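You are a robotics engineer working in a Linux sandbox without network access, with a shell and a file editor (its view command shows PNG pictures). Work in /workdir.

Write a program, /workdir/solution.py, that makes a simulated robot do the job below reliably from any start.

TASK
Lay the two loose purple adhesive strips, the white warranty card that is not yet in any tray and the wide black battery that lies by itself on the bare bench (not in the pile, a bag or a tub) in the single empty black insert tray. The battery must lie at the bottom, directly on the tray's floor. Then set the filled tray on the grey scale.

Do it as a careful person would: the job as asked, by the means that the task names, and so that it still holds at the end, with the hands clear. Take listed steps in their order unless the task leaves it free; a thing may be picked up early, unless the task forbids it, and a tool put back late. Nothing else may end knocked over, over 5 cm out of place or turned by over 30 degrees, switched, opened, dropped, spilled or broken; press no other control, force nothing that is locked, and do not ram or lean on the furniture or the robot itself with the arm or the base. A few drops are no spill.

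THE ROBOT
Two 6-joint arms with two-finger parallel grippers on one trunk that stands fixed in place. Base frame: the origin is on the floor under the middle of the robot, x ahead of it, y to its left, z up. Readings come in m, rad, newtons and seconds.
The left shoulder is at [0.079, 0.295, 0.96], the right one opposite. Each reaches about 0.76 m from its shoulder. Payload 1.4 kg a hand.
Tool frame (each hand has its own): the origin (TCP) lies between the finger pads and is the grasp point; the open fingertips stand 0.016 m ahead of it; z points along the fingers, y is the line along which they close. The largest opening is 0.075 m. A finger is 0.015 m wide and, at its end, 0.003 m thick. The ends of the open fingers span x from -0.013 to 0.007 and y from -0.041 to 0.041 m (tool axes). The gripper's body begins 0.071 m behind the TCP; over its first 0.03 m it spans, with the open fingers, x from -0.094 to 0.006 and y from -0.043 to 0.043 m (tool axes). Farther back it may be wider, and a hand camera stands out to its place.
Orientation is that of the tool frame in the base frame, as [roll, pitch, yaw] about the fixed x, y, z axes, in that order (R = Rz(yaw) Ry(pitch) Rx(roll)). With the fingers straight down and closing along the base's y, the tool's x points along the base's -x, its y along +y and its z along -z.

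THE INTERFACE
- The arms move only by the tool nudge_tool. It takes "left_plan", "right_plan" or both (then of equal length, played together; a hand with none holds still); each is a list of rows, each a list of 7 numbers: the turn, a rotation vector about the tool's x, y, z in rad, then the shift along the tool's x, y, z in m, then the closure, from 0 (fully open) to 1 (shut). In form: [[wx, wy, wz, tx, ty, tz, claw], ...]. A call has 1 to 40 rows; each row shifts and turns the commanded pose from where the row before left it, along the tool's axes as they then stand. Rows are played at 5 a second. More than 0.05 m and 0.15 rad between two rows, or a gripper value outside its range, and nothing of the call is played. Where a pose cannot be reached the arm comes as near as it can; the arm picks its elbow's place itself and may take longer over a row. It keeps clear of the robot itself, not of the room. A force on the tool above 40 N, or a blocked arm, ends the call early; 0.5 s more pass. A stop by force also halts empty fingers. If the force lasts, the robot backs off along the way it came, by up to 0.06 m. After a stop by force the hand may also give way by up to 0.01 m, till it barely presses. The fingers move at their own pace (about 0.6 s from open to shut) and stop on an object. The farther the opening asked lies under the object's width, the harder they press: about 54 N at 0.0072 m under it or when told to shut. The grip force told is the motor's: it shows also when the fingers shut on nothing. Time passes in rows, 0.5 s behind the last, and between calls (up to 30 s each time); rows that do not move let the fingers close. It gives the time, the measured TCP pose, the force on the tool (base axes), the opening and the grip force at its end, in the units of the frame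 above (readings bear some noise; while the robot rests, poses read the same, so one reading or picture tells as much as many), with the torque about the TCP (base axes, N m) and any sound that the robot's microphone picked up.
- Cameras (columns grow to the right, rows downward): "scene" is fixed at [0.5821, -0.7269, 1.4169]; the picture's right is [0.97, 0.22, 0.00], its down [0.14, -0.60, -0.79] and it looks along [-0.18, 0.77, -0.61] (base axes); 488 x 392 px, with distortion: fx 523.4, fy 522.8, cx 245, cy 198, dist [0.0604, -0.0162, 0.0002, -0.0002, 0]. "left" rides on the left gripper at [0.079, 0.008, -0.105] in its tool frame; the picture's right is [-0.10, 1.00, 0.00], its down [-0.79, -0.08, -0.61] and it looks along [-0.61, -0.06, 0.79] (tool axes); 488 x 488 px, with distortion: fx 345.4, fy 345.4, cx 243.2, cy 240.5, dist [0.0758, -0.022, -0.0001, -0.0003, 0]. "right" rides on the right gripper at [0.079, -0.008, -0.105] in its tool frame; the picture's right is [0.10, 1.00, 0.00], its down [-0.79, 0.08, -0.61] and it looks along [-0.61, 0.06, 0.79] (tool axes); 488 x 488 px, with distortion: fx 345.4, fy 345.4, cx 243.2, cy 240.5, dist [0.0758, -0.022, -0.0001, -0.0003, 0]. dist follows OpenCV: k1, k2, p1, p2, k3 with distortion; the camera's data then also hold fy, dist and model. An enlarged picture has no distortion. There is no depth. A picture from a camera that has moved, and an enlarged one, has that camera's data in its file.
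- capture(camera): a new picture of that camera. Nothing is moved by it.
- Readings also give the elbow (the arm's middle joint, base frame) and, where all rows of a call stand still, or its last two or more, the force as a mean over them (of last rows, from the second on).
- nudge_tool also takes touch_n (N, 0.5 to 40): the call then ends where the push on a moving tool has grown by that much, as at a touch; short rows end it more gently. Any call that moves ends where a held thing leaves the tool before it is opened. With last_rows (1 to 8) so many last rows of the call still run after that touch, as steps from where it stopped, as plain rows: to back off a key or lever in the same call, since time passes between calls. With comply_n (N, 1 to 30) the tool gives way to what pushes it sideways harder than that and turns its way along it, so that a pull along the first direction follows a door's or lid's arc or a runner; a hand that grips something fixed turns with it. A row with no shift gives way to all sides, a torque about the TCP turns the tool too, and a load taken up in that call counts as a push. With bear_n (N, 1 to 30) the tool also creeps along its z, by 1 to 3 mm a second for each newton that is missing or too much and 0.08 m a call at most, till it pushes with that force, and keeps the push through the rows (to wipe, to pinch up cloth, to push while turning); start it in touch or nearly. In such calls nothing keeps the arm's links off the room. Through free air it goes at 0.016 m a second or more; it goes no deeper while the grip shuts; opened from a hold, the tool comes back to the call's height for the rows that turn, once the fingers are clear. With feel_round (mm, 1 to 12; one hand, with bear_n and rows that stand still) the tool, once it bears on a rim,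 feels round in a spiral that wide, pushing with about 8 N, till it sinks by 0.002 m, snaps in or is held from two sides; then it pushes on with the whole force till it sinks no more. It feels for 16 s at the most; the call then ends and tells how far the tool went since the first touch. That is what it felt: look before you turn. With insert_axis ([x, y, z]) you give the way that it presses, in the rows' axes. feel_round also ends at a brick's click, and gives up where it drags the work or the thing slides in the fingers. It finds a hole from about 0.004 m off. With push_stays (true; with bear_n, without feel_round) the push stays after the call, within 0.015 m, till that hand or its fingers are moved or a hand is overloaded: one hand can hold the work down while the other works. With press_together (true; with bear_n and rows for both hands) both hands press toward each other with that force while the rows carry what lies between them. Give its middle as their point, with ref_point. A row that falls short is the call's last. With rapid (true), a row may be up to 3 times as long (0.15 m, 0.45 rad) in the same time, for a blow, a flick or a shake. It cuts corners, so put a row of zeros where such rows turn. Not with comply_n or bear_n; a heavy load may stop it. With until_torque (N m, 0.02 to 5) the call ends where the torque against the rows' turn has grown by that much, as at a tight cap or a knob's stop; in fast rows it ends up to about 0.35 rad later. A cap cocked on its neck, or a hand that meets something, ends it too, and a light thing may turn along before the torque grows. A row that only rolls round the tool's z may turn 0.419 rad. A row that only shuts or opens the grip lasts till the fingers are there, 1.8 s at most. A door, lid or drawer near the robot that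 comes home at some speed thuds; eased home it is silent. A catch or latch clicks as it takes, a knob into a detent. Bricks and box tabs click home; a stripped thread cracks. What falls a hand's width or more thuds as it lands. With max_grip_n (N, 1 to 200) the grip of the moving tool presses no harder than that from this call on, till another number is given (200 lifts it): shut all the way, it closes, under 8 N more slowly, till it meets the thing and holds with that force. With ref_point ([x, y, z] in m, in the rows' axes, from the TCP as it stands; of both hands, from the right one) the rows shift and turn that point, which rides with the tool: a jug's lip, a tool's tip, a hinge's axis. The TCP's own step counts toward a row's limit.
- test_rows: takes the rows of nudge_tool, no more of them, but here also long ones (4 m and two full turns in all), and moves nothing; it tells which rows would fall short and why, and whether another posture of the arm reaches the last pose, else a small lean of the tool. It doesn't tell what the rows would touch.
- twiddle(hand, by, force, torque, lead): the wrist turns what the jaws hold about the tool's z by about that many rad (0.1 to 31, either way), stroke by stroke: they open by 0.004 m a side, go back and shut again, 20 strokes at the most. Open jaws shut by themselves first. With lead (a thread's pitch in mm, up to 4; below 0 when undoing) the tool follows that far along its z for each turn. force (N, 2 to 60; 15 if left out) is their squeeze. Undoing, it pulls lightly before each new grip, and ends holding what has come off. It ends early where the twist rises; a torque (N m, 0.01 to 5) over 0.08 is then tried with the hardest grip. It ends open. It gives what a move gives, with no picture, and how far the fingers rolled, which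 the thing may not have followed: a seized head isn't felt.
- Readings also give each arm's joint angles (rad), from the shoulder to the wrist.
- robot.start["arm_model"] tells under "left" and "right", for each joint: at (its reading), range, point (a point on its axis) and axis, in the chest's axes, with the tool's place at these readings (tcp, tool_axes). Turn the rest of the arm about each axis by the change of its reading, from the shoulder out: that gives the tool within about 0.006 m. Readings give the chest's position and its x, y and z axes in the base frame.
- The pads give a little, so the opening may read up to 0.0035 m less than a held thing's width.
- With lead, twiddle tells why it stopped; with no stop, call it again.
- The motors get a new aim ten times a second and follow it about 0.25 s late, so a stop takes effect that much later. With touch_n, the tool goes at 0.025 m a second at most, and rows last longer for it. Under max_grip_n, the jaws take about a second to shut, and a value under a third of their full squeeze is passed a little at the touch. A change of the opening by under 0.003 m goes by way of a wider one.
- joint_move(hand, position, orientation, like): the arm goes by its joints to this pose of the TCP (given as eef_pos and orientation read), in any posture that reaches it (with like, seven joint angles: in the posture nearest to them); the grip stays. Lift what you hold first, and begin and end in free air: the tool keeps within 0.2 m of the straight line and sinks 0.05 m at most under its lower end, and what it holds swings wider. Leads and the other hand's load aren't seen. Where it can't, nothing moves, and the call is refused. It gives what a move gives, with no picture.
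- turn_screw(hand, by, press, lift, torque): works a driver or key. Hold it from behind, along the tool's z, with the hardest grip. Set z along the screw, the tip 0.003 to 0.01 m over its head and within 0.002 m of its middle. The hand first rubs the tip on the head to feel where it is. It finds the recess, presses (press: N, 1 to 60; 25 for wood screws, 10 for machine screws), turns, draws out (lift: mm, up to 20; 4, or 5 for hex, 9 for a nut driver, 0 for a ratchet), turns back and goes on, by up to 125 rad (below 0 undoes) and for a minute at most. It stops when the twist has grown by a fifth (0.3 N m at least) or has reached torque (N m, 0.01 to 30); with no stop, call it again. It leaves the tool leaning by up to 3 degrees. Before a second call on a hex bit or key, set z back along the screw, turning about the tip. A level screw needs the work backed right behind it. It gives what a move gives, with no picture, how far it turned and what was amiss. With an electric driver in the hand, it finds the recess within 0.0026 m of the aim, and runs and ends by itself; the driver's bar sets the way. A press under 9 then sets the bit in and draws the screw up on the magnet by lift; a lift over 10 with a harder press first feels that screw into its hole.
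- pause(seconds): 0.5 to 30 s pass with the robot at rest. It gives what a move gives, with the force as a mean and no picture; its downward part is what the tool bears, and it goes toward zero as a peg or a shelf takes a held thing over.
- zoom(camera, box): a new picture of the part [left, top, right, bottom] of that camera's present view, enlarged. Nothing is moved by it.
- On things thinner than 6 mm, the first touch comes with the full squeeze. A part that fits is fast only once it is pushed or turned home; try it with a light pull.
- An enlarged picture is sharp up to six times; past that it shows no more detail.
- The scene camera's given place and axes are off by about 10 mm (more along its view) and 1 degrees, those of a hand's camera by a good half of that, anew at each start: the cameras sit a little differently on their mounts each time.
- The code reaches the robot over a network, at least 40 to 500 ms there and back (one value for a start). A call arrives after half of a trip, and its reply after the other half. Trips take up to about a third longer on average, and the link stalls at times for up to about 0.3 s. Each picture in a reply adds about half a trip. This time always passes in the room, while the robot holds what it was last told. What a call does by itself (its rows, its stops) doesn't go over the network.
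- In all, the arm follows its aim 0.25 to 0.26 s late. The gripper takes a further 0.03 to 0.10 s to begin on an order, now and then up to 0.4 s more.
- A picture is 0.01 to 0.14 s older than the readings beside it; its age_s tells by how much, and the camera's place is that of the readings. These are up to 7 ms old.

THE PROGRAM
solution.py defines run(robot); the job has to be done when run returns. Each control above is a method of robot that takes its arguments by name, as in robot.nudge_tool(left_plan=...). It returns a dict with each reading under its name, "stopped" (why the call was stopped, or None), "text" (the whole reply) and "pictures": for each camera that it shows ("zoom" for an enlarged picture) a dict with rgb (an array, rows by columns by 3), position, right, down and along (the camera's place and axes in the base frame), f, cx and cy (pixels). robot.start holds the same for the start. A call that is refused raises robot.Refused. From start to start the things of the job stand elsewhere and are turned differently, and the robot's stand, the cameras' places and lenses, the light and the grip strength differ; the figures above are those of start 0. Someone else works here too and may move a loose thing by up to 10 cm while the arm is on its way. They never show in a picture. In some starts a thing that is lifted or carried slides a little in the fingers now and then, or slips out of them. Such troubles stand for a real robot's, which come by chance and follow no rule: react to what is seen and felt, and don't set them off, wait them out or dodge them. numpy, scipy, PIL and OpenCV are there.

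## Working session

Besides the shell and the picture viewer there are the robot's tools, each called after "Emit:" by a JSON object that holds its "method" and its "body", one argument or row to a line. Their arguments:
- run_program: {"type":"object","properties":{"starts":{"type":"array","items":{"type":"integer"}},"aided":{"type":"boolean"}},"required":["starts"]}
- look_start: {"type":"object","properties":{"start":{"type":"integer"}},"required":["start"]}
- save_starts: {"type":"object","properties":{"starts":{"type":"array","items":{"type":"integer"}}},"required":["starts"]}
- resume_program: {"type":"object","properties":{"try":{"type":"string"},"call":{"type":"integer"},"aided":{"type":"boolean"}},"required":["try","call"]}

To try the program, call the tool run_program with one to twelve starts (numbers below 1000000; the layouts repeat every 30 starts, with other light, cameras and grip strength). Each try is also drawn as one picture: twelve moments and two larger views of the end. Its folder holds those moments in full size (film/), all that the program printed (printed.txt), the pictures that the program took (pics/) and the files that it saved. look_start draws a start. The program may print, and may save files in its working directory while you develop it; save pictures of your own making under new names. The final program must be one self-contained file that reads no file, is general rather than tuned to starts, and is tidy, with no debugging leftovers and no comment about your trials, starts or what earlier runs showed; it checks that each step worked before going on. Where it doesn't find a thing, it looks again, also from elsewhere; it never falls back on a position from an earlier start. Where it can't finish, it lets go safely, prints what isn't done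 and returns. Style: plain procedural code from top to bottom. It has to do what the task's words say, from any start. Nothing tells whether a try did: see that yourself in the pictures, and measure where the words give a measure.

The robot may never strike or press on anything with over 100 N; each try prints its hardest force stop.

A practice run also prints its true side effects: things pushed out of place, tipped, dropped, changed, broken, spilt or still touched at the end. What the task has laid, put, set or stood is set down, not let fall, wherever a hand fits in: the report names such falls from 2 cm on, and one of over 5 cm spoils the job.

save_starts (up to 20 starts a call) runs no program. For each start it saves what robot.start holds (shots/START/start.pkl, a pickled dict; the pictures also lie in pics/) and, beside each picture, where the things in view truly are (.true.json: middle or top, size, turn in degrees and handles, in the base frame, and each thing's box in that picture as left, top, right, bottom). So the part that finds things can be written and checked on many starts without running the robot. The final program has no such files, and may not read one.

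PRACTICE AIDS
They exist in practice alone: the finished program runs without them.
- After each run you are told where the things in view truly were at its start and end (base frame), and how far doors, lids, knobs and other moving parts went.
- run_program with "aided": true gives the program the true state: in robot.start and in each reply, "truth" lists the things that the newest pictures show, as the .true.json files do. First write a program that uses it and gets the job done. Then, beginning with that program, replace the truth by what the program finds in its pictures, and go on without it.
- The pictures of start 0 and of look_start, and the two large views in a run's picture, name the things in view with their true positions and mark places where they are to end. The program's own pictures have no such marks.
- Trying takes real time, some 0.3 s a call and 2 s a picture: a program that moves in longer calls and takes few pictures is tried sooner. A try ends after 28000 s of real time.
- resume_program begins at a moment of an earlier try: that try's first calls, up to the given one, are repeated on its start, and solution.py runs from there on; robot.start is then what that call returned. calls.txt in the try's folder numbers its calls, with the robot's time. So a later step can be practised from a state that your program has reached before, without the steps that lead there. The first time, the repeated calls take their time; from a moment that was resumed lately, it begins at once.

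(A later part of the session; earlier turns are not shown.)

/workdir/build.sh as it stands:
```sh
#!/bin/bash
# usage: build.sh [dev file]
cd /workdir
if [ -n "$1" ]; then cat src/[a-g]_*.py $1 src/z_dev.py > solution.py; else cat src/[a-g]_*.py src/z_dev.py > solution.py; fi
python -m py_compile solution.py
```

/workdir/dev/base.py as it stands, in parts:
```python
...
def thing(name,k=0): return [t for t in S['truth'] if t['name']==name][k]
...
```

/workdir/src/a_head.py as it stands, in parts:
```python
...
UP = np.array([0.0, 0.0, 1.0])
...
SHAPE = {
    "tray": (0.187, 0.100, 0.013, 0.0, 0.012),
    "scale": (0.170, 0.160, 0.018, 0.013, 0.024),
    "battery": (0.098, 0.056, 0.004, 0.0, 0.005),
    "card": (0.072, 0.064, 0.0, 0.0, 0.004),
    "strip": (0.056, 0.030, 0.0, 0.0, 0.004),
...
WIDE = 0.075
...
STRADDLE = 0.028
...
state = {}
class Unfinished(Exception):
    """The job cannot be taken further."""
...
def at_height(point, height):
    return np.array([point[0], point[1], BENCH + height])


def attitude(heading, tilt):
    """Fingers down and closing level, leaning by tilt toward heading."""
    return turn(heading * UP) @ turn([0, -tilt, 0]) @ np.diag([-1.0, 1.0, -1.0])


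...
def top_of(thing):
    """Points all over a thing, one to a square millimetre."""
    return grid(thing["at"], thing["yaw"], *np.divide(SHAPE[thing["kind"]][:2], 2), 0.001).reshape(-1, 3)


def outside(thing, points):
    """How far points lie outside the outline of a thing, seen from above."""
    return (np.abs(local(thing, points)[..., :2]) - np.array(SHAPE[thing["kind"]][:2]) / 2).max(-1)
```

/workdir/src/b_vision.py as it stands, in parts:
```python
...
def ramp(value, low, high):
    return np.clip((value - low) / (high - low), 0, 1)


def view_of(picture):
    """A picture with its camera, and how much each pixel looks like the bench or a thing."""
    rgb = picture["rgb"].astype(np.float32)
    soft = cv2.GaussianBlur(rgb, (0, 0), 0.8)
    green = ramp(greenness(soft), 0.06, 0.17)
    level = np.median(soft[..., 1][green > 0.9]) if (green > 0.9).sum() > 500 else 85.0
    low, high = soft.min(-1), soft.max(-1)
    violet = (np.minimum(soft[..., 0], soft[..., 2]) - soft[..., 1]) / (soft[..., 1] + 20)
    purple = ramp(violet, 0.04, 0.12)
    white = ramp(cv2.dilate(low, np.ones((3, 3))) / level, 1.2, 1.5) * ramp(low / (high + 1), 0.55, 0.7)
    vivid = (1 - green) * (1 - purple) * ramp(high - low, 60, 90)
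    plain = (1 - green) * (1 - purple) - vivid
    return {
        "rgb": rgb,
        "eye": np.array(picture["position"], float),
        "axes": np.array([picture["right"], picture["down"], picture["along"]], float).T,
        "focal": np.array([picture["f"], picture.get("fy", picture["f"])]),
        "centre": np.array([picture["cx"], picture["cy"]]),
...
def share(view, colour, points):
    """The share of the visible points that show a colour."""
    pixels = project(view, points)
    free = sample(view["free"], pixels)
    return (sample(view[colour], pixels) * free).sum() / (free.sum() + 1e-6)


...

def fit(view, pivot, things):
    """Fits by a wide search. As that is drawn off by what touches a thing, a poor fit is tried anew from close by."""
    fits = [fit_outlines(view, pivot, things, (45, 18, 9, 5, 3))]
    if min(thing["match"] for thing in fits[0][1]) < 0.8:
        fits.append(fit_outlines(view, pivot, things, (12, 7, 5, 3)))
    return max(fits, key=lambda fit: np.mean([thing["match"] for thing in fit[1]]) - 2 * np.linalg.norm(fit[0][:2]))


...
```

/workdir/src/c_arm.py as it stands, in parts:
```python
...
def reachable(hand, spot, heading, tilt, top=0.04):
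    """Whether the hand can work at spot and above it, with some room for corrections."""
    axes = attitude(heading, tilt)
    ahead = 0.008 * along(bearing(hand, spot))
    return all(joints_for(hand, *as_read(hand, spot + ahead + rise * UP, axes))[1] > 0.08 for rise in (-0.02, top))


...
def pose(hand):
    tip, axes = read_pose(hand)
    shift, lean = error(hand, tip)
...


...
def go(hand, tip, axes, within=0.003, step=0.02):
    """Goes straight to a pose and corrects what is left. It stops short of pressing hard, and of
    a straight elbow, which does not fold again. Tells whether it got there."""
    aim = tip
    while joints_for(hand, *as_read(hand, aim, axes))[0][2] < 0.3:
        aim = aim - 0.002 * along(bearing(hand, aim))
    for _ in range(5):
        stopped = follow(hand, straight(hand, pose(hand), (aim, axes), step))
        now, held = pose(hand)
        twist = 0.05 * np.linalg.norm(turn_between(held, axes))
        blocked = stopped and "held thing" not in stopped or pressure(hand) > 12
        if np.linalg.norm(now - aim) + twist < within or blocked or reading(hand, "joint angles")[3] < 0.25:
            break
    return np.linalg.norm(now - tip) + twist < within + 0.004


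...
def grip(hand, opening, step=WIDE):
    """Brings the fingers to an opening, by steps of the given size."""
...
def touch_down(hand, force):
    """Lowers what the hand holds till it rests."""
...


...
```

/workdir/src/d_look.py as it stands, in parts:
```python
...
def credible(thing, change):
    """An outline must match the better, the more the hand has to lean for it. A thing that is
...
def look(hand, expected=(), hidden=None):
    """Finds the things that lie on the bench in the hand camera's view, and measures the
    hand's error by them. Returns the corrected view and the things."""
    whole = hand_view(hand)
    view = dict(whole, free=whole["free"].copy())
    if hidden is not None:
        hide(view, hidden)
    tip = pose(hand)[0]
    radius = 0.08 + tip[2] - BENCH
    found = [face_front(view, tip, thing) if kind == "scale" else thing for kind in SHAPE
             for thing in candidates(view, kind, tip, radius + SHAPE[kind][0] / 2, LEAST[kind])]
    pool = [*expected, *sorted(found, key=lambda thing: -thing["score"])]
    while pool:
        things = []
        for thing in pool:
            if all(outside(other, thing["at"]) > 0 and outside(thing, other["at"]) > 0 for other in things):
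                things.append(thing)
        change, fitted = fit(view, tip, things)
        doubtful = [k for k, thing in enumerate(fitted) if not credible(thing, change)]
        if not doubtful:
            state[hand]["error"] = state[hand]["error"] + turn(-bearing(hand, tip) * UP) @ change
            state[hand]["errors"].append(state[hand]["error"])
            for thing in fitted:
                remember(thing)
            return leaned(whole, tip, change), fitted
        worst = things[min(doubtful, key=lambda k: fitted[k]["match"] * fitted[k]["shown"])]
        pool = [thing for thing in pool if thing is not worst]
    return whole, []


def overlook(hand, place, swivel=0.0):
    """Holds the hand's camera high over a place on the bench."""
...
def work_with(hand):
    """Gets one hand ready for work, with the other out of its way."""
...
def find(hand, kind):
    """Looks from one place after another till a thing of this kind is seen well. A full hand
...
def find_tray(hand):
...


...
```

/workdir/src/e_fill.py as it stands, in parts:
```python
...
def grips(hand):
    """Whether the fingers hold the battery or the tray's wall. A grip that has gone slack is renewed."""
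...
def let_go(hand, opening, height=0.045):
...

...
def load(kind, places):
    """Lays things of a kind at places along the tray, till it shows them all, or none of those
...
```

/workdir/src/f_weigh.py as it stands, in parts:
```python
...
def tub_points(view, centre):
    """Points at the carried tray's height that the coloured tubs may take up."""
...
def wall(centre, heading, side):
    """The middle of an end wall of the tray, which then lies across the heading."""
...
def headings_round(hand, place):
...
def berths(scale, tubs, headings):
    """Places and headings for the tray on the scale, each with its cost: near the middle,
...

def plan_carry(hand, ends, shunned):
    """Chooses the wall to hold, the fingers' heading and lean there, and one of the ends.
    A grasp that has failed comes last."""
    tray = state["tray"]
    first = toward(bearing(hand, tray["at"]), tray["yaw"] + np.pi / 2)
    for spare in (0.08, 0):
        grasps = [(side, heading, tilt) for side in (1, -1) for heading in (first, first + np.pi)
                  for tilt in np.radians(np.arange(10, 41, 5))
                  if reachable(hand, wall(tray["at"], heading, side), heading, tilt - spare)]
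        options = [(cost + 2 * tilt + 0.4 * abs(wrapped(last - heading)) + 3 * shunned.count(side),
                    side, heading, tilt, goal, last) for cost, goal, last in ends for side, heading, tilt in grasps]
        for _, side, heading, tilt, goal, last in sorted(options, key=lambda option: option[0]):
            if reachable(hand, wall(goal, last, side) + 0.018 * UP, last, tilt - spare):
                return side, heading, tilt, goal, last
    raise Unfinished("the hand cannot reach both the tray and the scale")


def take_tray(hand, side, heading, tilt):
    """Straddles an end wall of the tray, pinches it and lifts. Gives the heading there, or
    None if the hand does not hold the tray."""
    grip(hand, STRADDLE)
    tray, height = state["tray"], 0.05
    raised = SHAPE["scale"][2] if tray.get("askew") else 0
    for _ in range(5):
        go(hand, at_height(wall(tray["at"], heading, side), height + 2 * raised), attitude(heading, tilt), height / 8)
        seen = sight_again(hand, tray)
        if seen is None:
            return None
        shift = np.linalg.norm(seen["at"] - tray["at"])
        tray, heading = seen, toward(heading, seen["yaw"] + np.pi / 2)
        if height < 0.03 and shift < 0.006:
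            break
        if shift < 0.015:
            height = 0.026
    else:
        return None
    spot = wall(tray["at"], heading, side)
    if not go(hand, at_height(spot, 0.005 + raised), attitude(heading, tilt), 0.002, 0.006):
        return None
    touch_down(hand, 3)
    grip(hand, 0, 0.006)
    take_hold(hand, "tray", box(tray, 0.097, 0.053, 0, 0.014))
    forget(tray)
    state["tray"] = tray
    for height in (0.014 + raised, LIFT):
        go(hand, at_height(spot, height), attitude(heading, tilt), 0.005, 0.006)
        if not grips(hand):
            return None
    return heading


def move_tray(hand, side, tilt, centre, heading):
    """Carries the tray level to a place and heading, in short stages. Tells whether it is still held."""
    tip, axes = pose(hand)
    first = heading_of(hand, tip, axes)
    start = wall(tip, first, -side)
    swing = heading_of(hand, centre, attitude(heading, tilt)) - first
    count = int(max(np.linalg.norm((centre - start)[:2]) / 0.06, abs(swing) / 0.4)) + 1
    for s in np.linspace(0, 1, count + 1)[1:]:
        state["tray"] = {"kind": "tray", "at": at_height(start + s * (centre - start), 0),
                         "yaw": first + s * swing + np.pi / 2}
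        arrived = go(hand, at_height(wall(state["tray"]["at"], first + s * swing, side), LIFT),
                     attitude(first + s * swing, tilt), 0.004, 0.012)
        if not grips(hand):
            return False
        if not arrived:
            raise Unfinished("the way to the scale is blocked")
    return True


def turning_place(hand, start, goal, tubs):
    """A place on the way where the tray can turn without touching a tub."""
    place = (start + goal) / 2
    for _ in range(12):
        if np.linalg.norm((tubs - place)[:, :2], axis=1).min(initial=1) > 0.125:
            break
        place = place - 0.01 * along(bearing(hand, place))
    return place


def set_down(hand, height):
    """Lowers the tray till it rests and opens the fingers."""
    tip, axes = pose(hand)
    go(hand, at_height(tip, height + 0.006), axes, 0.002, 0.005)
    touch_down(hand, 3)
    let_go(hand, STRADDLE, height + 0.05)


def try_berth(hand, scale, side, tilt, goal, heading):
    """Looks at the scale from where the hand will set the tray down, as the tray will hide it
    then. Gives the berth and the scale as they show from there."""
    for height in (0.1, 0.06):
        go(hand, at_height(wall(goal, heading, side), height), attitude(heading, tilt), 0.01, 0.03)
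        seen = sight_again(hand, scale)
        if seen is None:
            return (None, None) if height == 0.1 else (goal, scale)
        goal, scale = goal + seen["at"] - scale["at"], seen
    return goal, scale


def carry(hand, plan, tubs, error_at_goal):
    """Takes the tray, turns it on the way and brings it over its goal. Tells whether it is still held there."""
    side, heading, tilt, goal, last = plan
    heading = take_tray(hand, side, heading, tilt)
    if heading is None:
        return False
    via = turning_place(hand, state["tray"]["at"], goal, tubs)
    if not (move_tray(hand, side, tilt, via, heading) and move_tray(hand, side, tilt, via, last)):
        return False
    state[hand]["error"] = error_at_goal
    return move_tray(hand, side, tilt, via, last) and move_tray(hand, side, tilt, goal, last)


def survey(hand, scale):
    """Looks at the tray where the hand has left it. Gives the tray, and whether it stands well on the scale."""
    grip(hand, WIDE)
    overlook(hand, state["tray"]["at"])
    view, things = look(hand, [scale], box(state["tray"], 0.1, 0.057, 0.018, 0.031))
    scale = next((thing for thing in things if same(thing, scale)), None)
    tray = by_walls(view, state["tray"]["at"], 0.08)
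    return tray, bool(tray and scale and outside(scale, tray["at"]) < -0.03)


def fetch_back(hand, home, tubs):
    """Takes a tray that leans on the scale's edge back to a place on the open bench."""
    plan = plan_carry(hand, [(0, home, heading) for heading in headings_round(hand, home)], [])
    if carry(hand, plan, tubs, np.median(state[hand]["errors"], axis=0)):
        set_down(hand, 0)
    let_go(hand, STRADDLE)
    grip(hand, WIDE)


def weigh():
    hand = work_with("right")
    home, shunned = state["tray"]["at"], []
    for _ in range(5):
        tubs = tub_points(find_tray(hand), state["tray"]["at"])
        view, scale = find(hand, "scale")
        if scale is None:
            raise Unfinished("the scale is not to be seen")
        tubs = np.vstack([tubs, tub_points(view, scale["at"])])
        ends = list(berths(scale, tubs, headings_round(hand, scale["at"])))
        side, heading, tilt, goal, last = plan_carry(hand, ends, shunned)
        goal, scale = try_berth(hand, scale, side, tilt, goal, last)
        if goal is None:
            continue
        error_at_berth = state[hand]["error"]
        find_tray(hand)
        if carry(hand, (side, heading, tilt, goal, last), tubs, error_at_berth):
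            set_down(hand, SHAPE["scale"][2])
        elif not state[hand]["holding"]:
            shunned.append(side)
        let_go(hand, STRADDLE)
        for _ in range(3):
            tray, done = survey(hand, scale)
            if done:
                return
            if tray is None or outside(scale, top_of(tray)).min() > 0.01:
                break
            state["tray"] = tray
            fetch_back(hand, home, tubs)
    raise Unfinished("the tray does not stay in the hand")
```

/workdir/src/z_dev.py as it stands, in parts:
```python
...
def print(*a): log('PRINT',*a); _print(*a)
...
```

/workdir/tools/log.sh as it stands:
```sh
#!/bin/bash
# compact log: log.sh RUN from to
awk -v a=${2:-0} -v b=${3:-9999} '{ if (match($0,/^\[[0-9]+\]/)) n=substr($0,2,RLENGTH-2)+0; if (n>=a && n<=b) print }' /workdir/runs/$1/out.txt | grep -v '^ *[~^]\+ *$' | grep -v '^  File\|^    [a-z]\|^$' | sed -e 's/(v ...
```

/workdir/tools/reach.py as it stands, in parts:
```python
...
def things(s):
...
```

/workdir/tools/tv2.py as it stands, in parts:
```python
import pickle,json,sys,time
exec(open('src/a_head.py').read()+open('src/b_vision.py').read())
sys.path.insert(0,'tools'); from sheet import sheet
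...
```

```bash
cd /workdir && cp -r src dev/src_v3 && tools/log.sh 039_start30 215 330 230 | cut -c1-230 | head -80; cat tools/regress.py; cat tools/sum.py
```

```text
[217] < press_evenly None tip=[.539,.101,.001] Fz=6.2 w=.0749 g=0
[218] < look (<strip .540,.098 y44 s0.95 m0.93 v1.0>)) lean=[ 2.1 -0.2] sag=0.7 h=2
[218] < stand_by True 
[223] < left_behind False tip=[.541,.098,.036] Fz=-0.7 w=.0452 g=0
[223] < pick = True 
 TRUTH batt[.359,.078,.764] y-45 t0 stri[0.35,.087,.767] stri[.542,.101,.802] card[.361,.084,.767] tray[.361,.078,.767] y-45 t0
[223] > lay (left .314 .017)
[225] < look (<tray .363,.071 y136 s1.05 m0.99 v0.7>)) lean=[2.2 0.6] sag=-0.1 h=39
[228] < look (<tray .362,.070 y137 s1.05 m1.00 v0.3>)) lean=[2.3 1. ] sag=-0.4 h=34
[234] < lay = None 
 TRUTH batt[.359,.078,.764] y-45 t0 stri[.348,.087,.767] stri[.373,.066,.767] card[0.36,.084,.767] tray[.361,.078,.767] y-45 t0
[234] > find (left tray)
[237] < look (<tray .360,.076 y137 s1.04 m0.93 v0.9>)) lean=[1.2 1.4] sag=1.5 h=155
[237] < find = <tray .360,.076 y137 s1.04 m0.93 v0.9>) 
[237] < count_inside (2 None) 
[237] < load = None 
 TRUTH batt[.359,.078,.764] y-45 t0 stri[.348,.087,.767] stri[.373,.066,.767] card[0.36,.084,.767] tray[.361,.078,.767] y-45 t0
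[237] > weigh ()
[243] < learn_mount None None
[247] < learn_mount None None
[251] < learn_mount None ([.071,-.007,-.112] R)
[251] > find (right tray)
[253] < look (<tray .357,.101 y130 s0.61 m0.89 v0.9>)) lean=[-2.1 3.4] sag=-9.6 h=148
[253] < find = <tray .357,.101 y130 s0.61 m0.89 v0.9>) 
[253] > find (right tray)
[255] < look (<tray .352,.098 y131 s0.96 m1.00 v1.0>)) lean=[-2.9 5.6] sag=-6.9 h=147
[255] < find = <tray .352,.098 y131 s0.96 m1.00 v1.0>) 
[255] > find (right scale)
[257] < look (<scale .583,-.216 y214 s1.05 m1.00 v1.0>)) lean=[-3. 4.1] sag=-0.4 h=156
[257] < find = <scale .583,-.216 y214 s1.05 m1.00 v1.0>) 
[257] < plan_carry (1 .708 .262 [.583,-.216,.760] 1.066) 
[259] < look (<scale .576,-.208 y215 s1.05 m1.00 v0.4>)) lean=[-3.5 3.8] sag=-1.0 h=92
[261] < look (<scale .575,-.207 y215 s1.05 m0.97 v0.3>)) lean=[-3.5 3.9] sag=-1.3 h=61
[261] < try_berth ([.575,-.207,.760] <scale .575,-.207 y215 s1.05 m0.97 v0.3>) 
[261] > find (right tray)
[263] < look (<tray .354,.096 y131 s0.99 m0.99 v1.0>)) lean=[-3.4 5.6] sag=-7.1 h=152
[263] < find = <tray .354,.096 y131 s0.99 m0.99 v1.0>) 
[263] > take_tray (right 1 .708 .262)
[266] < look (<tray .353,.109 y132 s0.99 m0.96 v0.5>)) lean=[-3.2 5.2] sag=-3.2 h=55
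[269] < look (<tray .350,.109 y132 s0.99 m0.93 v0.4>)) lean=[-3.2 5.5] sag=-6.2 h=23
[274] < go False MISS tip=[.294,.176,.010] Fz=9.5 w=.0279 g=0
[274] < take_tray = None 
 TRUTH batt[.359,.078,.764] y-45 t0 stri[.348,.087,.767] stri[.373,.066,.767] card[0.36,.084,.767] tray[.361,.078,.767] y-45 t0
[282] < look ()) lean=[-3.2 4.1] sag=-3.2 h=150
[282] < by_walls ([.354,.096,.760] .080) = <tray .358,.088 y132 s0.57 m0.00 v0.0> 
[282] < survey (<tray .358,.088 y132 s0.57 m0.00 v0.0> False) 
[282] > find (right tray)
[284] < look (<tray .353,.097 y131 s1.02 m1.00 v1.0>)) lean=[-3.5 5.7] sag=-8.0 h=159
[284] < find = <tray .353,.097 y131 s1.02 m1.00 v1.0>) 
[284] > find (right scale)
[286] < look (<scale .581,-.216 y214 s1.04 m1.00 v0.9>)) lean=[-3. 4.1] sag=-0.4 h=154
[286] < find = <scale .581,-.216 y214 s1.04 m1.00 v0.9>) 
[286] < plan_carry (-1 .713 .175 [.581,-.216,.760] -1.586) 
[288] < look (<scale .581,-.226 y214 s1.04 m1.00 v0.5>)) lean=[-1.9 4.6] sag=-3.2 h=89
[290] < look (<scale .582,-.228 y214 s1.04 m1.00 v0.4>)) lean=[-1.7 4.7] sag=-3.0 h=61
[290] < try_berth ([.582,-.228,.760] <scale .582,-.228 y214 s1.04 m1.00 v0.4>) 
[290] > find (right tray)
[292] < look (<tray .353,.097 y131 s1.04 m1.00 v1.0>)) lean=[-3.4 5.7] sag=-6.6 h=148
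[292] < find = <tray .353,.097 y131 s1.04 m1.00 v1.0>) 
[292] > take_tray (right -1 .713 .175)
[296] < look (<tray .362,.099 y131 s1.04 m0.96 v0.6>)) lean=[-4.2 6. ] sag=-7.1 h=46
[298] < look (<tray .363,.100 y131 s1.04 m0.92 v0.5>)) lean=[-4.2 5.9] sag=-6.8 h=26
[302] < touch_down None tip=[.420,.035,.003] Fz=5.3 w=.0279 g=0
[310] < grips True tip=[.421,.034,.016] Fz=-2.5 w=.0078 g=43
[311] < grips True tip=[.419,.033,.040] Fz=-3.2 w=.0078 g=42
[311] < take_tray = .715 
 TRUTH batt[0.36,.079,.797] y-47 t1 stri[.346,.089,0.8] stri[.371,.067,0.8] card[.359,.085,0.8] tray[.363,.079,0.8] y-47 t1
[311] < turning_place [.472,-.064,.760] 
[311] > move_tray (right -1 .175 [.472,-.064,.760] .715)
[313] < grips True tip=[.446,-.008,.045] Fz=-1.6 w=.0078 g=42
[316] < grips True tip=[.475,-.048,.046] Fz=1.7 w=.0078 g=43
[317] < grips True tip=[.500,-.089,.043] Fz=-0.3 w=.0078 g=43
[318] < grips True tip=[.530,-.130,.044] Fz=-1.7 w=.0078 g=43
[318] < move_tray = True 
 TRUTH batt[.466,-.074,.805] y-47 t2 stri[.452,-.063,.808] stri[.477,-.085,.809] card[.465,-.068,.808] tray[.469,-.074,.808] y-48 t2
[319] > move_tray (right -1 .175 [.472,-.064,.760] -1.586)
[321] < grips True tip=[.501,-.146,.045] Fz=-0.6 w=.0078 g=43
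[322] < grips True tip=[.468,-.151,.043] Fz=-1.9 w=.0078 g=42
[323] < grips True tip=[.436,-.144,.045] Fz=-2.2 w=.0078 g=42
[324] < grips True tip=[.410,-.123,.044] Fz=-2.3 w=.0078 g=42
import sys,glob,os; sys.path.insert(0,'/workdir/tools')
os.environ['OMP_NUM_THREADS']='1'
from relook import *
from multiprocessing import Pool
cv2.setNumThreads(1)
NAME={'insert tray':'tray','check scale':'scale','wide battery':'battery','warranty card':'card','adhesive strip':'strip'}
LEAST.update(eval(sys.argv[1]))
def one(run):
    out=[]
    L=pickle.load(open(f'/workdir/runs/{run}/log.pkl','rb'))
    for l in L:
        h=l['cam']
        if h=='scene' or l['hand'].get('mount') is None or not l['truth'] or 'error' not in l['hand']: continue
        rb=Fake(); rb.pic=dict(l['pic'],rgb=cv2.imdecode(l['pic']['rgb'],1))
        state.update(robot=rb,reply=l['state'],seen=list(l['seen']),tray=l['tray']); state[h]=dict(l['hand']); state[h]['errors']=[]
        hh=pose(h)[0][2]-BENCH
        if hh<0.1 or state[h]['holding']=='tray': continue
        v,things=look(h)
        for t in things:
            d=min([np.linalg.norm(np.array(u['centre'][:2])-t['at'][:2]) for u in l['truth'] if NAME.get(u['name'])==t['kind'] and 'centre' in u]+[9])
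            out.append((run,l['n'],t['kind'],t['at'][:2].round(3).tolist(),round(t['score'],2),round(t['match'],2),round(t['shown'],2),round(d,3)))
    return out
runs=[os.path.basename(r) for p in sys.argv[2:] for r in sorted(glob.glob('/workdir/runs/'+p)) if os.path.exists(r+'/log.pkl')]
with Pool(2) as p: res=sum(p.map(one,runs,1),[])
pickle.dump(res,open('/tmp/regress.pkl','wb'))
for k in SHAPE:
    good=np.array([r[4] for r in res if r[2]==k and r[7]<0.03]); bad=[r for r in res if r[2]==k and r[7]>=0.03]
    print(k,'true',len(good),'score pct',np.percentile(good,[0,1,3,10,50]),'false',len(bad))
    for r in sorted(bad,key=lambda r:-r[4])[:14]: print('    ',r)
import sys,re,pickle,numpy as np,glob,os
# one line a run: counts, stops, true moves
for run in sys.argv[1:]:
    run=os.path.basename(run); txt=open(f'/workdir/runs/{run}/out.txt').read()
    ev=[]
    for line in txt.split('\n'):
        m=re.match(r'\[(\d+)\] *(.*)',line)
        if not m: 
            if 'Unfinished' in line and 'raise' not in line or 'Error' in line: ev.append('!!'+line[-60:])
            continue
        n,r=m.groups()
        if r.startswith('> pick'): ev.append(re.search(r'<(\w)',r).group(1).upper()+n)
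        elif r.startswith('< pick = False'): ev.append('miss')
        elif r.startswith('< by_print') or r.startswith('< by_walls'): ev.append(r[5]+(re.search(r' s([-\d.]+)',r.split('=')[1]).group(1)[1:] if '= <' in r else '-'))
        elif r.startswith('INJECT'): ev.append('INJ')
        elif r.startswith('> stroke'): ev.append(('DRAG' if 'True' in r else 'SWEEP')+n)
        elif r.startswith('> fetch_back'): ev.append('FETCH'+n)
        elif r.startswith('< find_curled'): ev.append('CURL'+n)
        elif r.startswith('PRINT'): ev.append('OK' if 'stands on' in r else '!!'+r[6:70])
        elif r.startswith('< press_evenly'):
            if ev and ev[-1]=='.': ev[-1]='re'
            else: ev.append('.')
        elif r.startswith('< count_inside'): ev.append('in'+re.search(r'= \(?(\d)',r).group(1))
        elif r.startswith('STOPPED'): ev.append('L' if 'held thing' in r else 'STOP'+n)
        elif 'MISS' in r: ev.append('MISS'+n)
        elif r.startswith('< grips') and '= False' in r: ev.append('LOST'+n)
        elif r.startswith('> take_tray'): ev.append('T'+n)
        elif r.startswith('< find = (None'): ev.append('none'+n)
        elif r.startswith('> push_in') or r.startswith('> tidy'): ev.append('PUSH'+n)
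        elif r.startswith('< survey'): ev.append('on'+('T' if 'True)' in r else 'F'))
        elif r.startswith('END'): ev.append('end'+n)
    L=pickle.load(open(f'/workdir/runs/{run}/log.pkl','rb')); last={}; out=[]; tilts=[]
    for l in L:
        hold=l['hand'].get('holding')
        for t in [t for t in l['truth'] or [] if 'centre' in t]:
            k=t['name']
            if k not in('insert tray','check scale','wide battery','warranty card') or t['centre'][1]>0.5: continue
            c=np.array(t['centre'])
            if k=='insert tray' and hold=='tray': tilts.append(f"{t['tilt']}/{(t['foot_top_z'][0]-.76)*1000:.0f}")
            if hold and (k.endswith(hold) or hold=='tray' and k!='check scale'): last.pop(k,None); continue
            if k in last and np.linalg.norm(c-last[k][1])>0.006 and l['cam']!='scene': out.append(f"{k.split()[-1]} {last[k][0]}->{l['n']} {((c-last[k][1])*1000).round().astype(int).tolist()}".replace(', ',','))
            last[k]=(l['n'],c)
    print(run[4:],' '.join(e for e in ev if e!='.'),'| tilt',' '.join(tilts),'|','; '.join(out))
```

```bash
cd /workdir && cat tools/mix.py; ls runs/040_start30 runs/040_start30/pics runs/040_start30/film; python tools/mix.py 1 039_start30:266,269,298; cat dev/x15.py; cat runs/040_start30/out.txt | tail -20
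```

```text
import sys,pickle,cv2,numpy as np
sys.path.insert(0,'/workdir/tools'); from sheet import sheet
sc=float(sys.argv[1]); ims=[]
for a in sys.argv[2:]:
    run,ns=a.split(':'); L={l['n']:l for l in pickle.load(open(f'/workdir/runs/{run}/log.pkl','rb'))}
    for n in ns.split(','):
        l=L[int(n)]; im=cv2.resize(cv2.imdecode(l['pic']['rgb'],1),None,fx=sc,fy=sc,interpolation=cv2.INTER_AREA); cv2.putText(im,f"{run[3:]} {n}",(4,14),0,0.5,(255,255,0),1); ims.append(im)
sheet(ims,min(len(ims),int(1500/(488*sc))),'/workdir/view/m.png')
runs/040_start30:
calls.txt
film
film.png
log.pkl
out.txt
pics
printed.txt
solution.py

runs/040_start30/film:
00_0s.png
01_28s.png
02_52s.png
03_77s.png
04_101s.png
05_130s.png
06_177s.png
07_224s.png
08_290s.png
09_362s.png
10_453s.png
11_525s.png

runs/040_start30/pics:
319_scene.json
319_scene.png
320_right.json
320_right.png

def run(robot):
    p=robot.capture(camera='right')['pictures']['right']; cv2.imwrite('a.png',p['rgb'][...,::-1])
    p=robot.zoom(camera='scene',box=[60,90,260,250])['pictures']['zoom']; cv2.imwrite('b.png',p['rgb'][...,::-1])
[1] Traceback (most recent call last):
  File "solution.py", line 1367, in run
    try: _run(Spy(robot))
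         ~~~~^^^^^^^^^^^^
  File "solution.py", line 1300, in run
    p=robot.capture(camera='right')['pictures']['right']; cv2.imwrite('a.png',p['rgb'][...,::-1])
      ~~~~~~~~~~~~~^^^^^^^^^^^^^^^^
  File "solution.py", line 1333, in call
    LOG.append(dict(n=DEV['n'],cam=h,pic=p,state={k:v for k,v in state['reply'].items() if k not in('pictures','text','truth','arm_model')},truth=out.get('truth'),hand={k:(list(v) if k=='errors' else v) for k,v in state.get(h,{}).items()},seen=list(state['seen']),tray=state.get('tray')))
                                                                 ~~~~~^^^^^^^^^
KeyError: 'reply'

[1] END cpu 0 
```

View /workdir/view/m.png

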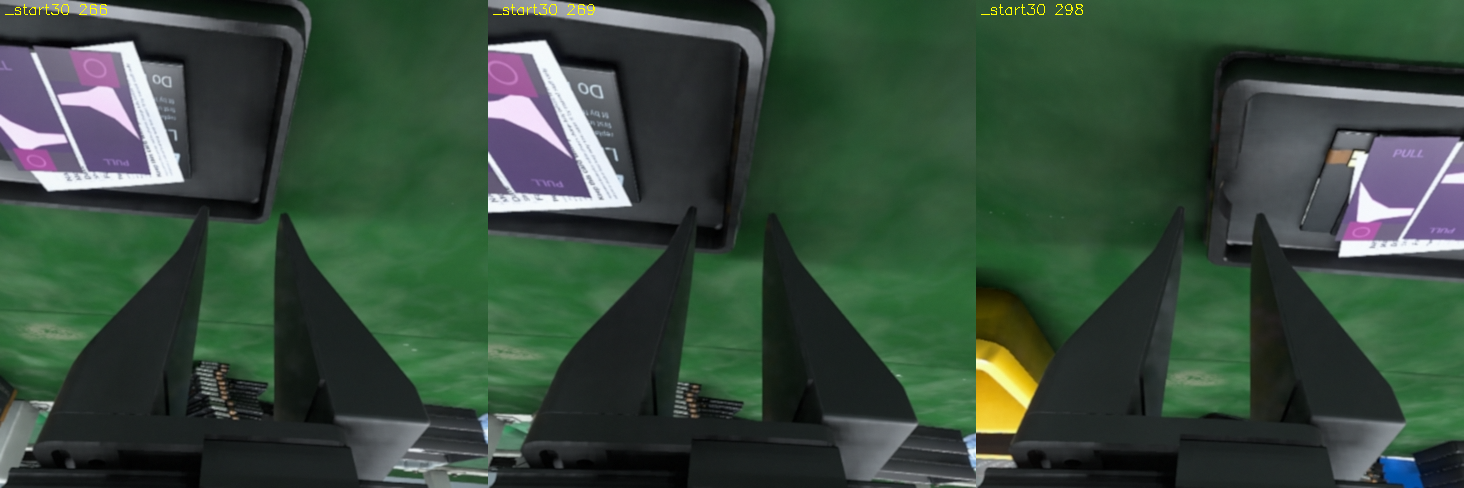

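```bash
cd /workdir && python -c "
import cv2,numpy as np
a=cv2.imread('runs/040_start30/pics/320_right.png'); 
a=np.clip((a/255.)**0.6*255,0,255).astype(np.uint8)
cv2.imwrite('view/m.png',np.hstack([a,cv2.resize(a[120:300,150:330],(488,488),interpolation=cv2.INTER_CUBIC)]))"; tail -8 runs/040_start30/calls.txt | cut -c1-250; sed -n 314,322p runs/039_start30/calls.txt | cut -c1-200
```

```text
269 514.5 s capture
270 517.2 s nudge_tool
271 519.0 s nudge_tool
272 520.7 s nudge_tool
273 522.1 s nudge_tool
274 523.6 s nudge_tool
275 524.0 s capture
276 524.6 s capture
314 607.7 s nudge_tool
315 609.1 s nudge_tool
316 610.7 s nudge_tool
317 613.0 s nudge_tool
318 615.4 s nudge_tool
319 615.7 s capture
320 618.8 s nudge_tool
321 620.3 s nudge_tool
322 623.0 s nudge_tool
```

View /workdir/view/m.png

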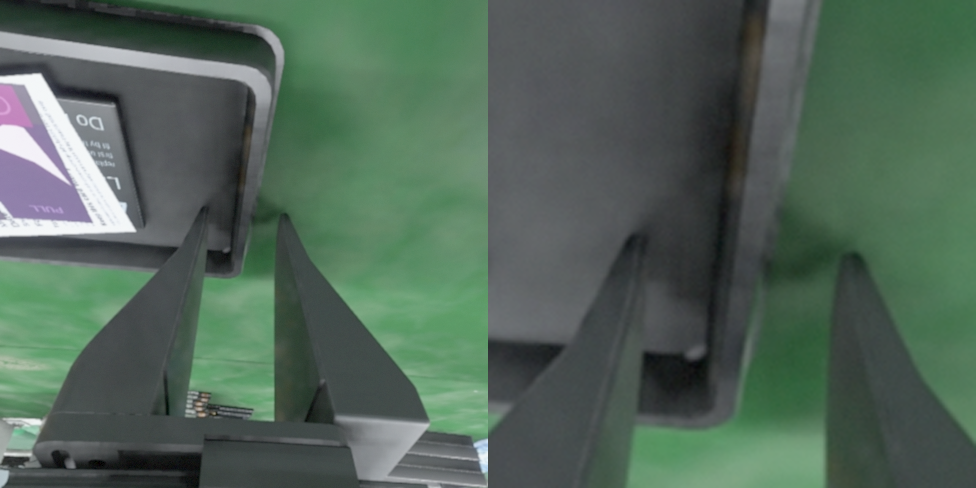

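```bash
cd /workdir && python - <<'E'
import re
def sub(path, old, new):
    s=open(path).read(); assert s.count(old)==1,(path,old[:60],s.count(old)); open(path,'w').write(s.replace(old,new))
# vision: merit, purple measure
sub('src/b_vision.py','''def fit(view, pivot, things):
    """Fits by a wide search. As that is drawn off by what touches a thing, a poor fit is tried anew from close by."""
''','''def merit(change, fitted):
    """A fit is the better, the more of the outlines it matches and the less the camera has to lean for it."""
    return np.mean([thing["match"] for thing in fitted]) - 2 * np.linalg.norm(change[:2])


def fit(view, pivot, things):
    """Fits by a wide search. As that is drawn off by what touches a thing, a poor fit is tried anew from close by."""
''')
sub('src/b_vision.py','''    return max(fits, key=lambda fit: np.mean([thing["match"] for thing in fit[1]]) - 2 * np.linalg.norm(fit[0][:2]))''',
'''    return max(fits, key=lambda result: merit(*result))''')
sub('src/d_look.py','''        doubtful = [k for k, thing in enumerate(fitted) if not credible(thing, change)]''',
'''        doubtful = [thing for thing, own in zip(things, fitted) if not credible(own, change)]''')
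sub('src/d_look.py','''        worst = things[min(doubtful, key=lambda k: fitted[k]["match"] * fitted[k]["shown"])]
        pool = [thing for thing in pool if thing is not worst]
''','''        if len(doubtful) > 1:
            doubtful.sort(key=lambda thing: merit(*fit(view, tip, [thing])))
        pool = [thing for thing in pool if thing is not doubtful[0]]
''')
E
grep -n "purple" src/*.py; ls tools
```

```text
src/b_vision.py:19:    purple = ramp(violet, 0.04, 0.12)
src/b_vision.py:21:    vivid = (1 - green) * (1 - purple) * ramp(high - low, 60, 90)
src/b_vision.py:22:    plain = (1 - green) * (1 - purple) - vivid
src/b_vision.py:32:        "purple": purple,
src/b_vision.py:38:        "card": white * (1 - purple),
src/b_vision.py:39:        "strip": np.maximum(purple, white),
src/e_fill.py:192:    purple = share(view, "purple", grid(tray["at"] + 0.006 * UP, tray["yaw"], *np.divide(FLOOR, 2), 0.001))
src/e_fill.py:193:    return int(purple > 0.05) + int(purple > 0.135)
cal1.py
col.py
dbg.py
fin.py
held.py
kin.py
list.py
log.sh
mix.py
mont.py
over.py
pics.py
reach.py
reg.py
regress.py
relook.py
res.sh
rim.py
scl.py
sheet.py
stiff.py
sum.py
tm.py
track.py
traydim.py
tv1.py
tv2.py
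tv3.py
```

```bash
cd /workdir && python - <<'E'
def sub(path, old, new):
    s=open(path).read(); assert s.count(old)==1,(path,old[:60],s.count(old)); open(path,'w').write(s.replace(old,new))
f='src/f_weigh.py'
s=open(f).read()
a=s.index('def turning_place'); b=s.index('def set_down')
tp=s[a:b]; s=s[:a]+s[b:]
s=s.replace('def plan_carry',tp+'def plan_carry'); open(f,'w').write(s)
sub(f,'''def plan_carry(hand, ends, shunned):''','''def plan_carry(hand, ends, tubs, shunned=()):''')
sub(f,'''            if reachable(hand, wall(goal, last, side) + 0.018 * UP, last, tilt - spare):
                return side, heading, tilt, goal, last
''','''            if reachable(hand, wall(goal, last, side) + 0.018 * UP, last, tilt - spare):
                via = turning_place(hand, tray["at"], goal, tubs)
                if all(reachable(hand, wall(via, way, side) + 0.018 * UP, way, tilt) for way in (heading, last)):
                    return side, heading, tilt, goal, last
''')
sub(f,'''    if not go(hand, at_height(spot, 0.005 + raised), attitude(heading, tilt), 0.002, 0.006):
        return None
''','''    go(hand, at_height(spot, 0.005 + raised), attitude(heading, tilt), 0.002, 0.006)
''')
sub(f,'''in short stages. Tells whether it is still held."""''','''in short stages. Tells whether it got there."""''')
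sub(f,'''        if not grips(hand):
            return False
        if not arrived:
            raise Unfinished("the way to the scale is blocked")
    return True
''','''        if not (grips(hand) and arrived):
            return False
    return True
''')
sub(f,'''    """Lowers the tray till it rests and opens the fingers."""
    tip, axes = pose(hand)
    go(hand, at_height(tip, height + 0.006), axes, 0.002, 0.005)
    touch_down(hand, 3)
    let_go(hand, STRADDLE, height + 0.05)
''','''    """Lowers the tray, if the hand still has it, till it rests at a height or under it, and opens the fingers."""
    if state[hand]["holding"] and grips(hand):
        tip, axes = pose(hand)
        go(hand, at_height(tip, height + 0.006), axes, 0.002, 0.005)
        touch_down(hand, 3)
    let_go(hand, STRADDLE, height + 0.05)
    grip(hand, WIDE)
''')
sub(f,'''    then. Gives the berth and the scale as they show from there."""
''','''    then. Gives the berth as it shows from there."""
''')
sub(f,'''        if seen is None:
            return (None, None) if height == 0.1 else (goal, scale)
        goal, scale = goal + seen["at"] - scale["at"], seen
    return goal, scale
''','''        if seen is None:
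            break
        goal, scale = goal + seen["at"] - scale["at"], seen
    return goal
''')
sub(f,'''Tells whether it is still held there."""''','''Tells whether it got there."""''')
sub(f,'''    grip(hand, WIDE)
    overlook(hand, state["tray"]["at"])
''','''    overlook(hand, state["tray"]["at"])
''')
s=open(f).read()
s=s[:s.index('def fetch_back')]+'''def fetch_back(hand, home, tubs):
    """Takes a tray that leans on the scale's edge back to a place on the open bench."""
    plan = plan_carry(hand, [(0, home, heading) for heading in headings_round(hand, home)], tubs)
    arrived = carry(hand, plan, tubs, np.median(state[hand]["errors"], axis=0))
    set_down(hand, 0 if arrived else SHAPE["scale"][2])


def find_scale(hand):
    view, scale = find(hand, "scale")
    if scale is None:
        raise Unfinished("the scale is not to be seen")
    return view, scale


def weigh():
    """Carries the tray to the scale, till it is seen to stand there."""
    hand = work_with("right")
    home, shunned = state["tray"]["at"], []
    for _ in range(6):
        tubs = tub_points(find_tray(hand), state["tray"]["at"])
        view, scale = find_scale(hand)
        tubs = np.vstack([tubs, tub_points(view, scale["at"])])
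        ends = list(berths(scale, tubs, headings_round(hand, scale["at"])))
        side, heading, tilt, goal, last = plan_carry(hand, ends, tubs, shunned)
        goal = try_berth(hand, scale, side, tilt, goal, last)
        error_at_berth = state[hand]["error"]
        if np.linalg.norm(find_scale(hand)[1]["at"] - scale["at"]) > 0.015:
            continue
        find_tray(hand)
        if not carry(hand, (side, heading, tilt, goal, last), tubs, error_at_berth):
            shunned.append(side)
        set_down(hand, SHAPE["scale"][2])
        for _ in range(3):
            tray, done = survey(hand, scale)
            if done:
                return
            if tray is None or outside(scale, top_of(tray)).min() > 0.01:
                break
            state["tray"] = tray
            fetch_back(hand, home, tubs)
    raise Unfinished("the tray does not get to the scale")
'''
open(f,'w').write(s)
E
./build.sh; (time python tools/regress.py "dict()" "039_*") 2>&1 | tail -40; cp /tmp/regress.pkl /tmp/regress_old.pkl
```

```text
tray true 174 score pct [0.59  0.607 0.72  0.933 1.03 ] false 3
     ('039_start37', 188, 'tray', [0.325, 0.151], 1.03, np.float64(0.92), np.float64(1.0), np.float64(0.038))
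     ('039_start37', 179, 'tray', [0.325, 0.152], 0.88, np.float64(0.94), np.float64(0.96), np.float64(0.039))
     ('039_start37', 177, 'tray', [0.326, 0.148], 0.72, np.float64(0.91), np.float64(0.96), np.float64(0.035))
scale true 47 score pct [0.45  0.468 0.501 0.546 0.9  ] false 2
     ('039_start35', 10, 'scale', [0.602, -0.287], 0.65, np.float64(1.0), np.float64(0.96), np.float64(0.035))
     ('039_start34', 209, 'scale', [0.576, -0.243], 0.54, np.float64(0.59), np.float64(0.41), np.float64(0.041))
battery true 24 score pct [0.87  0.872 0.877 0.913 0.96 ] false 0
card true 38 score pct [0.67  0.766 0.932 0.957 1.045] false 0
strip true 104 score pct [0.74  0.773 0.871 0.903 0.975] false 1
     ('039_start35', 10, 'strip', [0.594, 0.058], 0.92, np.float64(1.0), np.float64(0.68), np.float64(0.034))

real	2m38.521s
user	5m0.833s
sys	0m5.680s
```

```bash
cd /workdir && python - <<'E'
import pickle,collections
res=pickle.load(open('/tmp/regress.pkl','rb'))
d=collections.defaultdict(list)
for r in res:
    if r[2]=='scale': d[r[0]].append((r[1],r[4],float(r[5]),float(r[6])))
for k,v in d.items(): print(k,v)
E
for r in runs/039_*; do echo $r $(grep -h "find = <scale\|find = (view <scale" $r/out.txt | head -2 | sed 's/.*<scale//' ); done
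```

```text
039_start30 [(27, 0.81, 1.0, 0.74), (257, 1.05, 1.0, 0.98), (286, 1.04, 1.0, 0.93)]
039_start31 [(10, 0.94, 1.0, 0.73), (154, 0.77, 1.0, 0.69), (160, 0.49, 0.82, 0.74), (162, 0.88, 0.88, 0.17), (186, 0.9, 1.0, 0.91), (188, 0.99, 1.0, 0.52)]
039_start32 [(10, 0.66, 1.0, 0.74), (248, 0.77, 0.99, 0.94), (250, 1.01, 1.0, 0.43)]
039_start33 [(14, 0.55, 1.0, 0.94), (196, 1.04, 1.0, 0.9), (198, 0.99, 1.0, 0.39), (252, 0.64, 0.7, 0.93)]
039_start34 [(10, 0.67, 1.0, 0.61), (209, 0.54, 0.59, 0.41), (235, 0.91, 1.0, 0.95), (237, 0.93, 1.0, 0.44), (293, 0.6, 0.65, 1.0)]
039_start35 [(10, 0.65, 1.0, 0.96), (178, 0.96, 1.0, 0.89), (180, 1.0, 1.0, 0.43)]
039_start36 [(27, 0.8, 1.0, 0.61), (170, 0.98, 1.0, 0.87), (173, 0.96, 1.0, 0.49), (285, 0.95, 1.0, 0.75)]
039_start37 [(19, 0.93, 1.0, 0.81), (181, 0.88, 1.0, 0.95), (233, 0.54, 0.69, 0.97)]
039_start38 [(169, 0.89, 1.0, 0.88), (171, 0.94, 1.0, 0.4), (283, 0.87, 1.0, 0.85)]
039_start39 [(10, 0.52, 1.0, 0.76), (184, 0.83, 1.0, 0.96), (186, 0.98, 1.0, 0.51), (247, 0.53, 0.72, 0.92)]
039_start40 [(10, 0.59, 1.0, 0.78), (164, 0.84, 1.0, 0.97), (225, 0.45, 0.66, 0.92)]
039_start41 [(197, 0.84, 0.96, 0.97), (203, 0.91, 0.96, 0.95), (209, 0.9, 0.96, 1.0), (211, 0.91, 1.0, 0.38), (215, 0.91, 0.96, 0.95), (217, 0.91, 1.0, 0.39), (221, 0.89, 0.96, 0.95), (223, 0.93, 1.0, 0.38)]
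runs/039_start30
runs/039_start31
runs/039_start32
runs/039_start33
runs/039_start34
runs/039_start35
runs/039_start36
runs/039_start37
runs/039_start38
runs/039_start39
runs/039_start40
runs/039_start41
```

```bash
cd /workdir && python - <<'E'
def sub(path, old, new):
    s=open(path).read(); assert s.count(old)==1,(path,old[:60],s.count(old)); open(path,'w').write(s.replace(old,new))
sub('src/b_vision.py','''    violet = (np.minimum(soft[..., 0], soft[..., 2]) - soft[..., 1]) / (soft[..., 1] + 20)
    purple = ramp(violet, 0.04, 0.12)
''','''    purple = ramp((soft[..., ::2].mean(-1) - soft[..., 1]) / (soft[..., 1] + 20), 0.08, 0.16)
''')
E
./build.sh; (time python tools/regress.py "dict()" "039_*") 2>&1 | tail -40
```

```text
tray true 174 score pct [0.59  0.607 0.72  0.933 1.03 ] false 3
     ('039_start37', 188, 'tray', [0.325, 0.151], 1.03, np.float64(0.92), np.float64(1.0), np.float64(0.038))
     ('039_start37', 179, 'tray', [0.325, 0.152], 0.88, np.float64(0.94), np.float64(0.96), np.float64(0.039))
     ('039_start37', 177, 'tray', [0.326, 0.148], 0.72, np.float64(0.91), np.float64(0.96), np.float64(0.035))
scale true 47 score pct [0.46  0.474 0.501 0.546 0.9  ] false 2
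     ('039_start35', 10, 'scale', [0.602, -0.287], 0.65, np.float64(1.0), np.float64(0.96), np.float64(0.035))
     ('039_start34', 209, 'scale', [0.576, -0.243], 0.54, np.float64(0.59), np.float64(0.41), np.float64(0.041))
battery true 24 score pct [0.87  0.872 0.877 0.913 0.96 ] false 0
card true 38 score pct [0.67  0.766 0.932 0.957 1.045] false 0
strip true 104 score pct [0.75  0.764 0.882 0.91  0.99 ] false 1
     ('039_start35', 10, 'strip', [0.594, 0.058], 0.92, np.float64(1.0), np.float64(0.68), np.float64(0.034))

real	2m37.230s
user	4m56.076s
sys	0m5.771s
```

```bash
cd /workdir && python - <<'E'
def sub(path, old, new):
    s=open(path).read(); assert s.count(old)==1,(path,old[:60],s.count(old)); open(path,'w').write(s.replace(old,new))
sub('src/b_vision.py','''    purple = ramp((soft[..., ::2].mean(-1) - soft[..., 1]) / (soft[..., 1] + 20), 0.08, 0.16)
''','''    over_green = (soft[..., ::2] - soft[..., 1:2]) / (soft[..., 1:2] + 20)
    purple = ramp(over_green.min(-1), 0.04, 0.12)
''')
sub('src/b_vision.py','''        "purple": purple,
''','''        "purplish": ramp(over_green.mean(-1), 0.08, 0.16),
''')
sub('src/e_fill.py','''share(view, "purple", grid''','''share(view, "purplish", grid''')
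E
./build.sh
```

```text
(no output)
```

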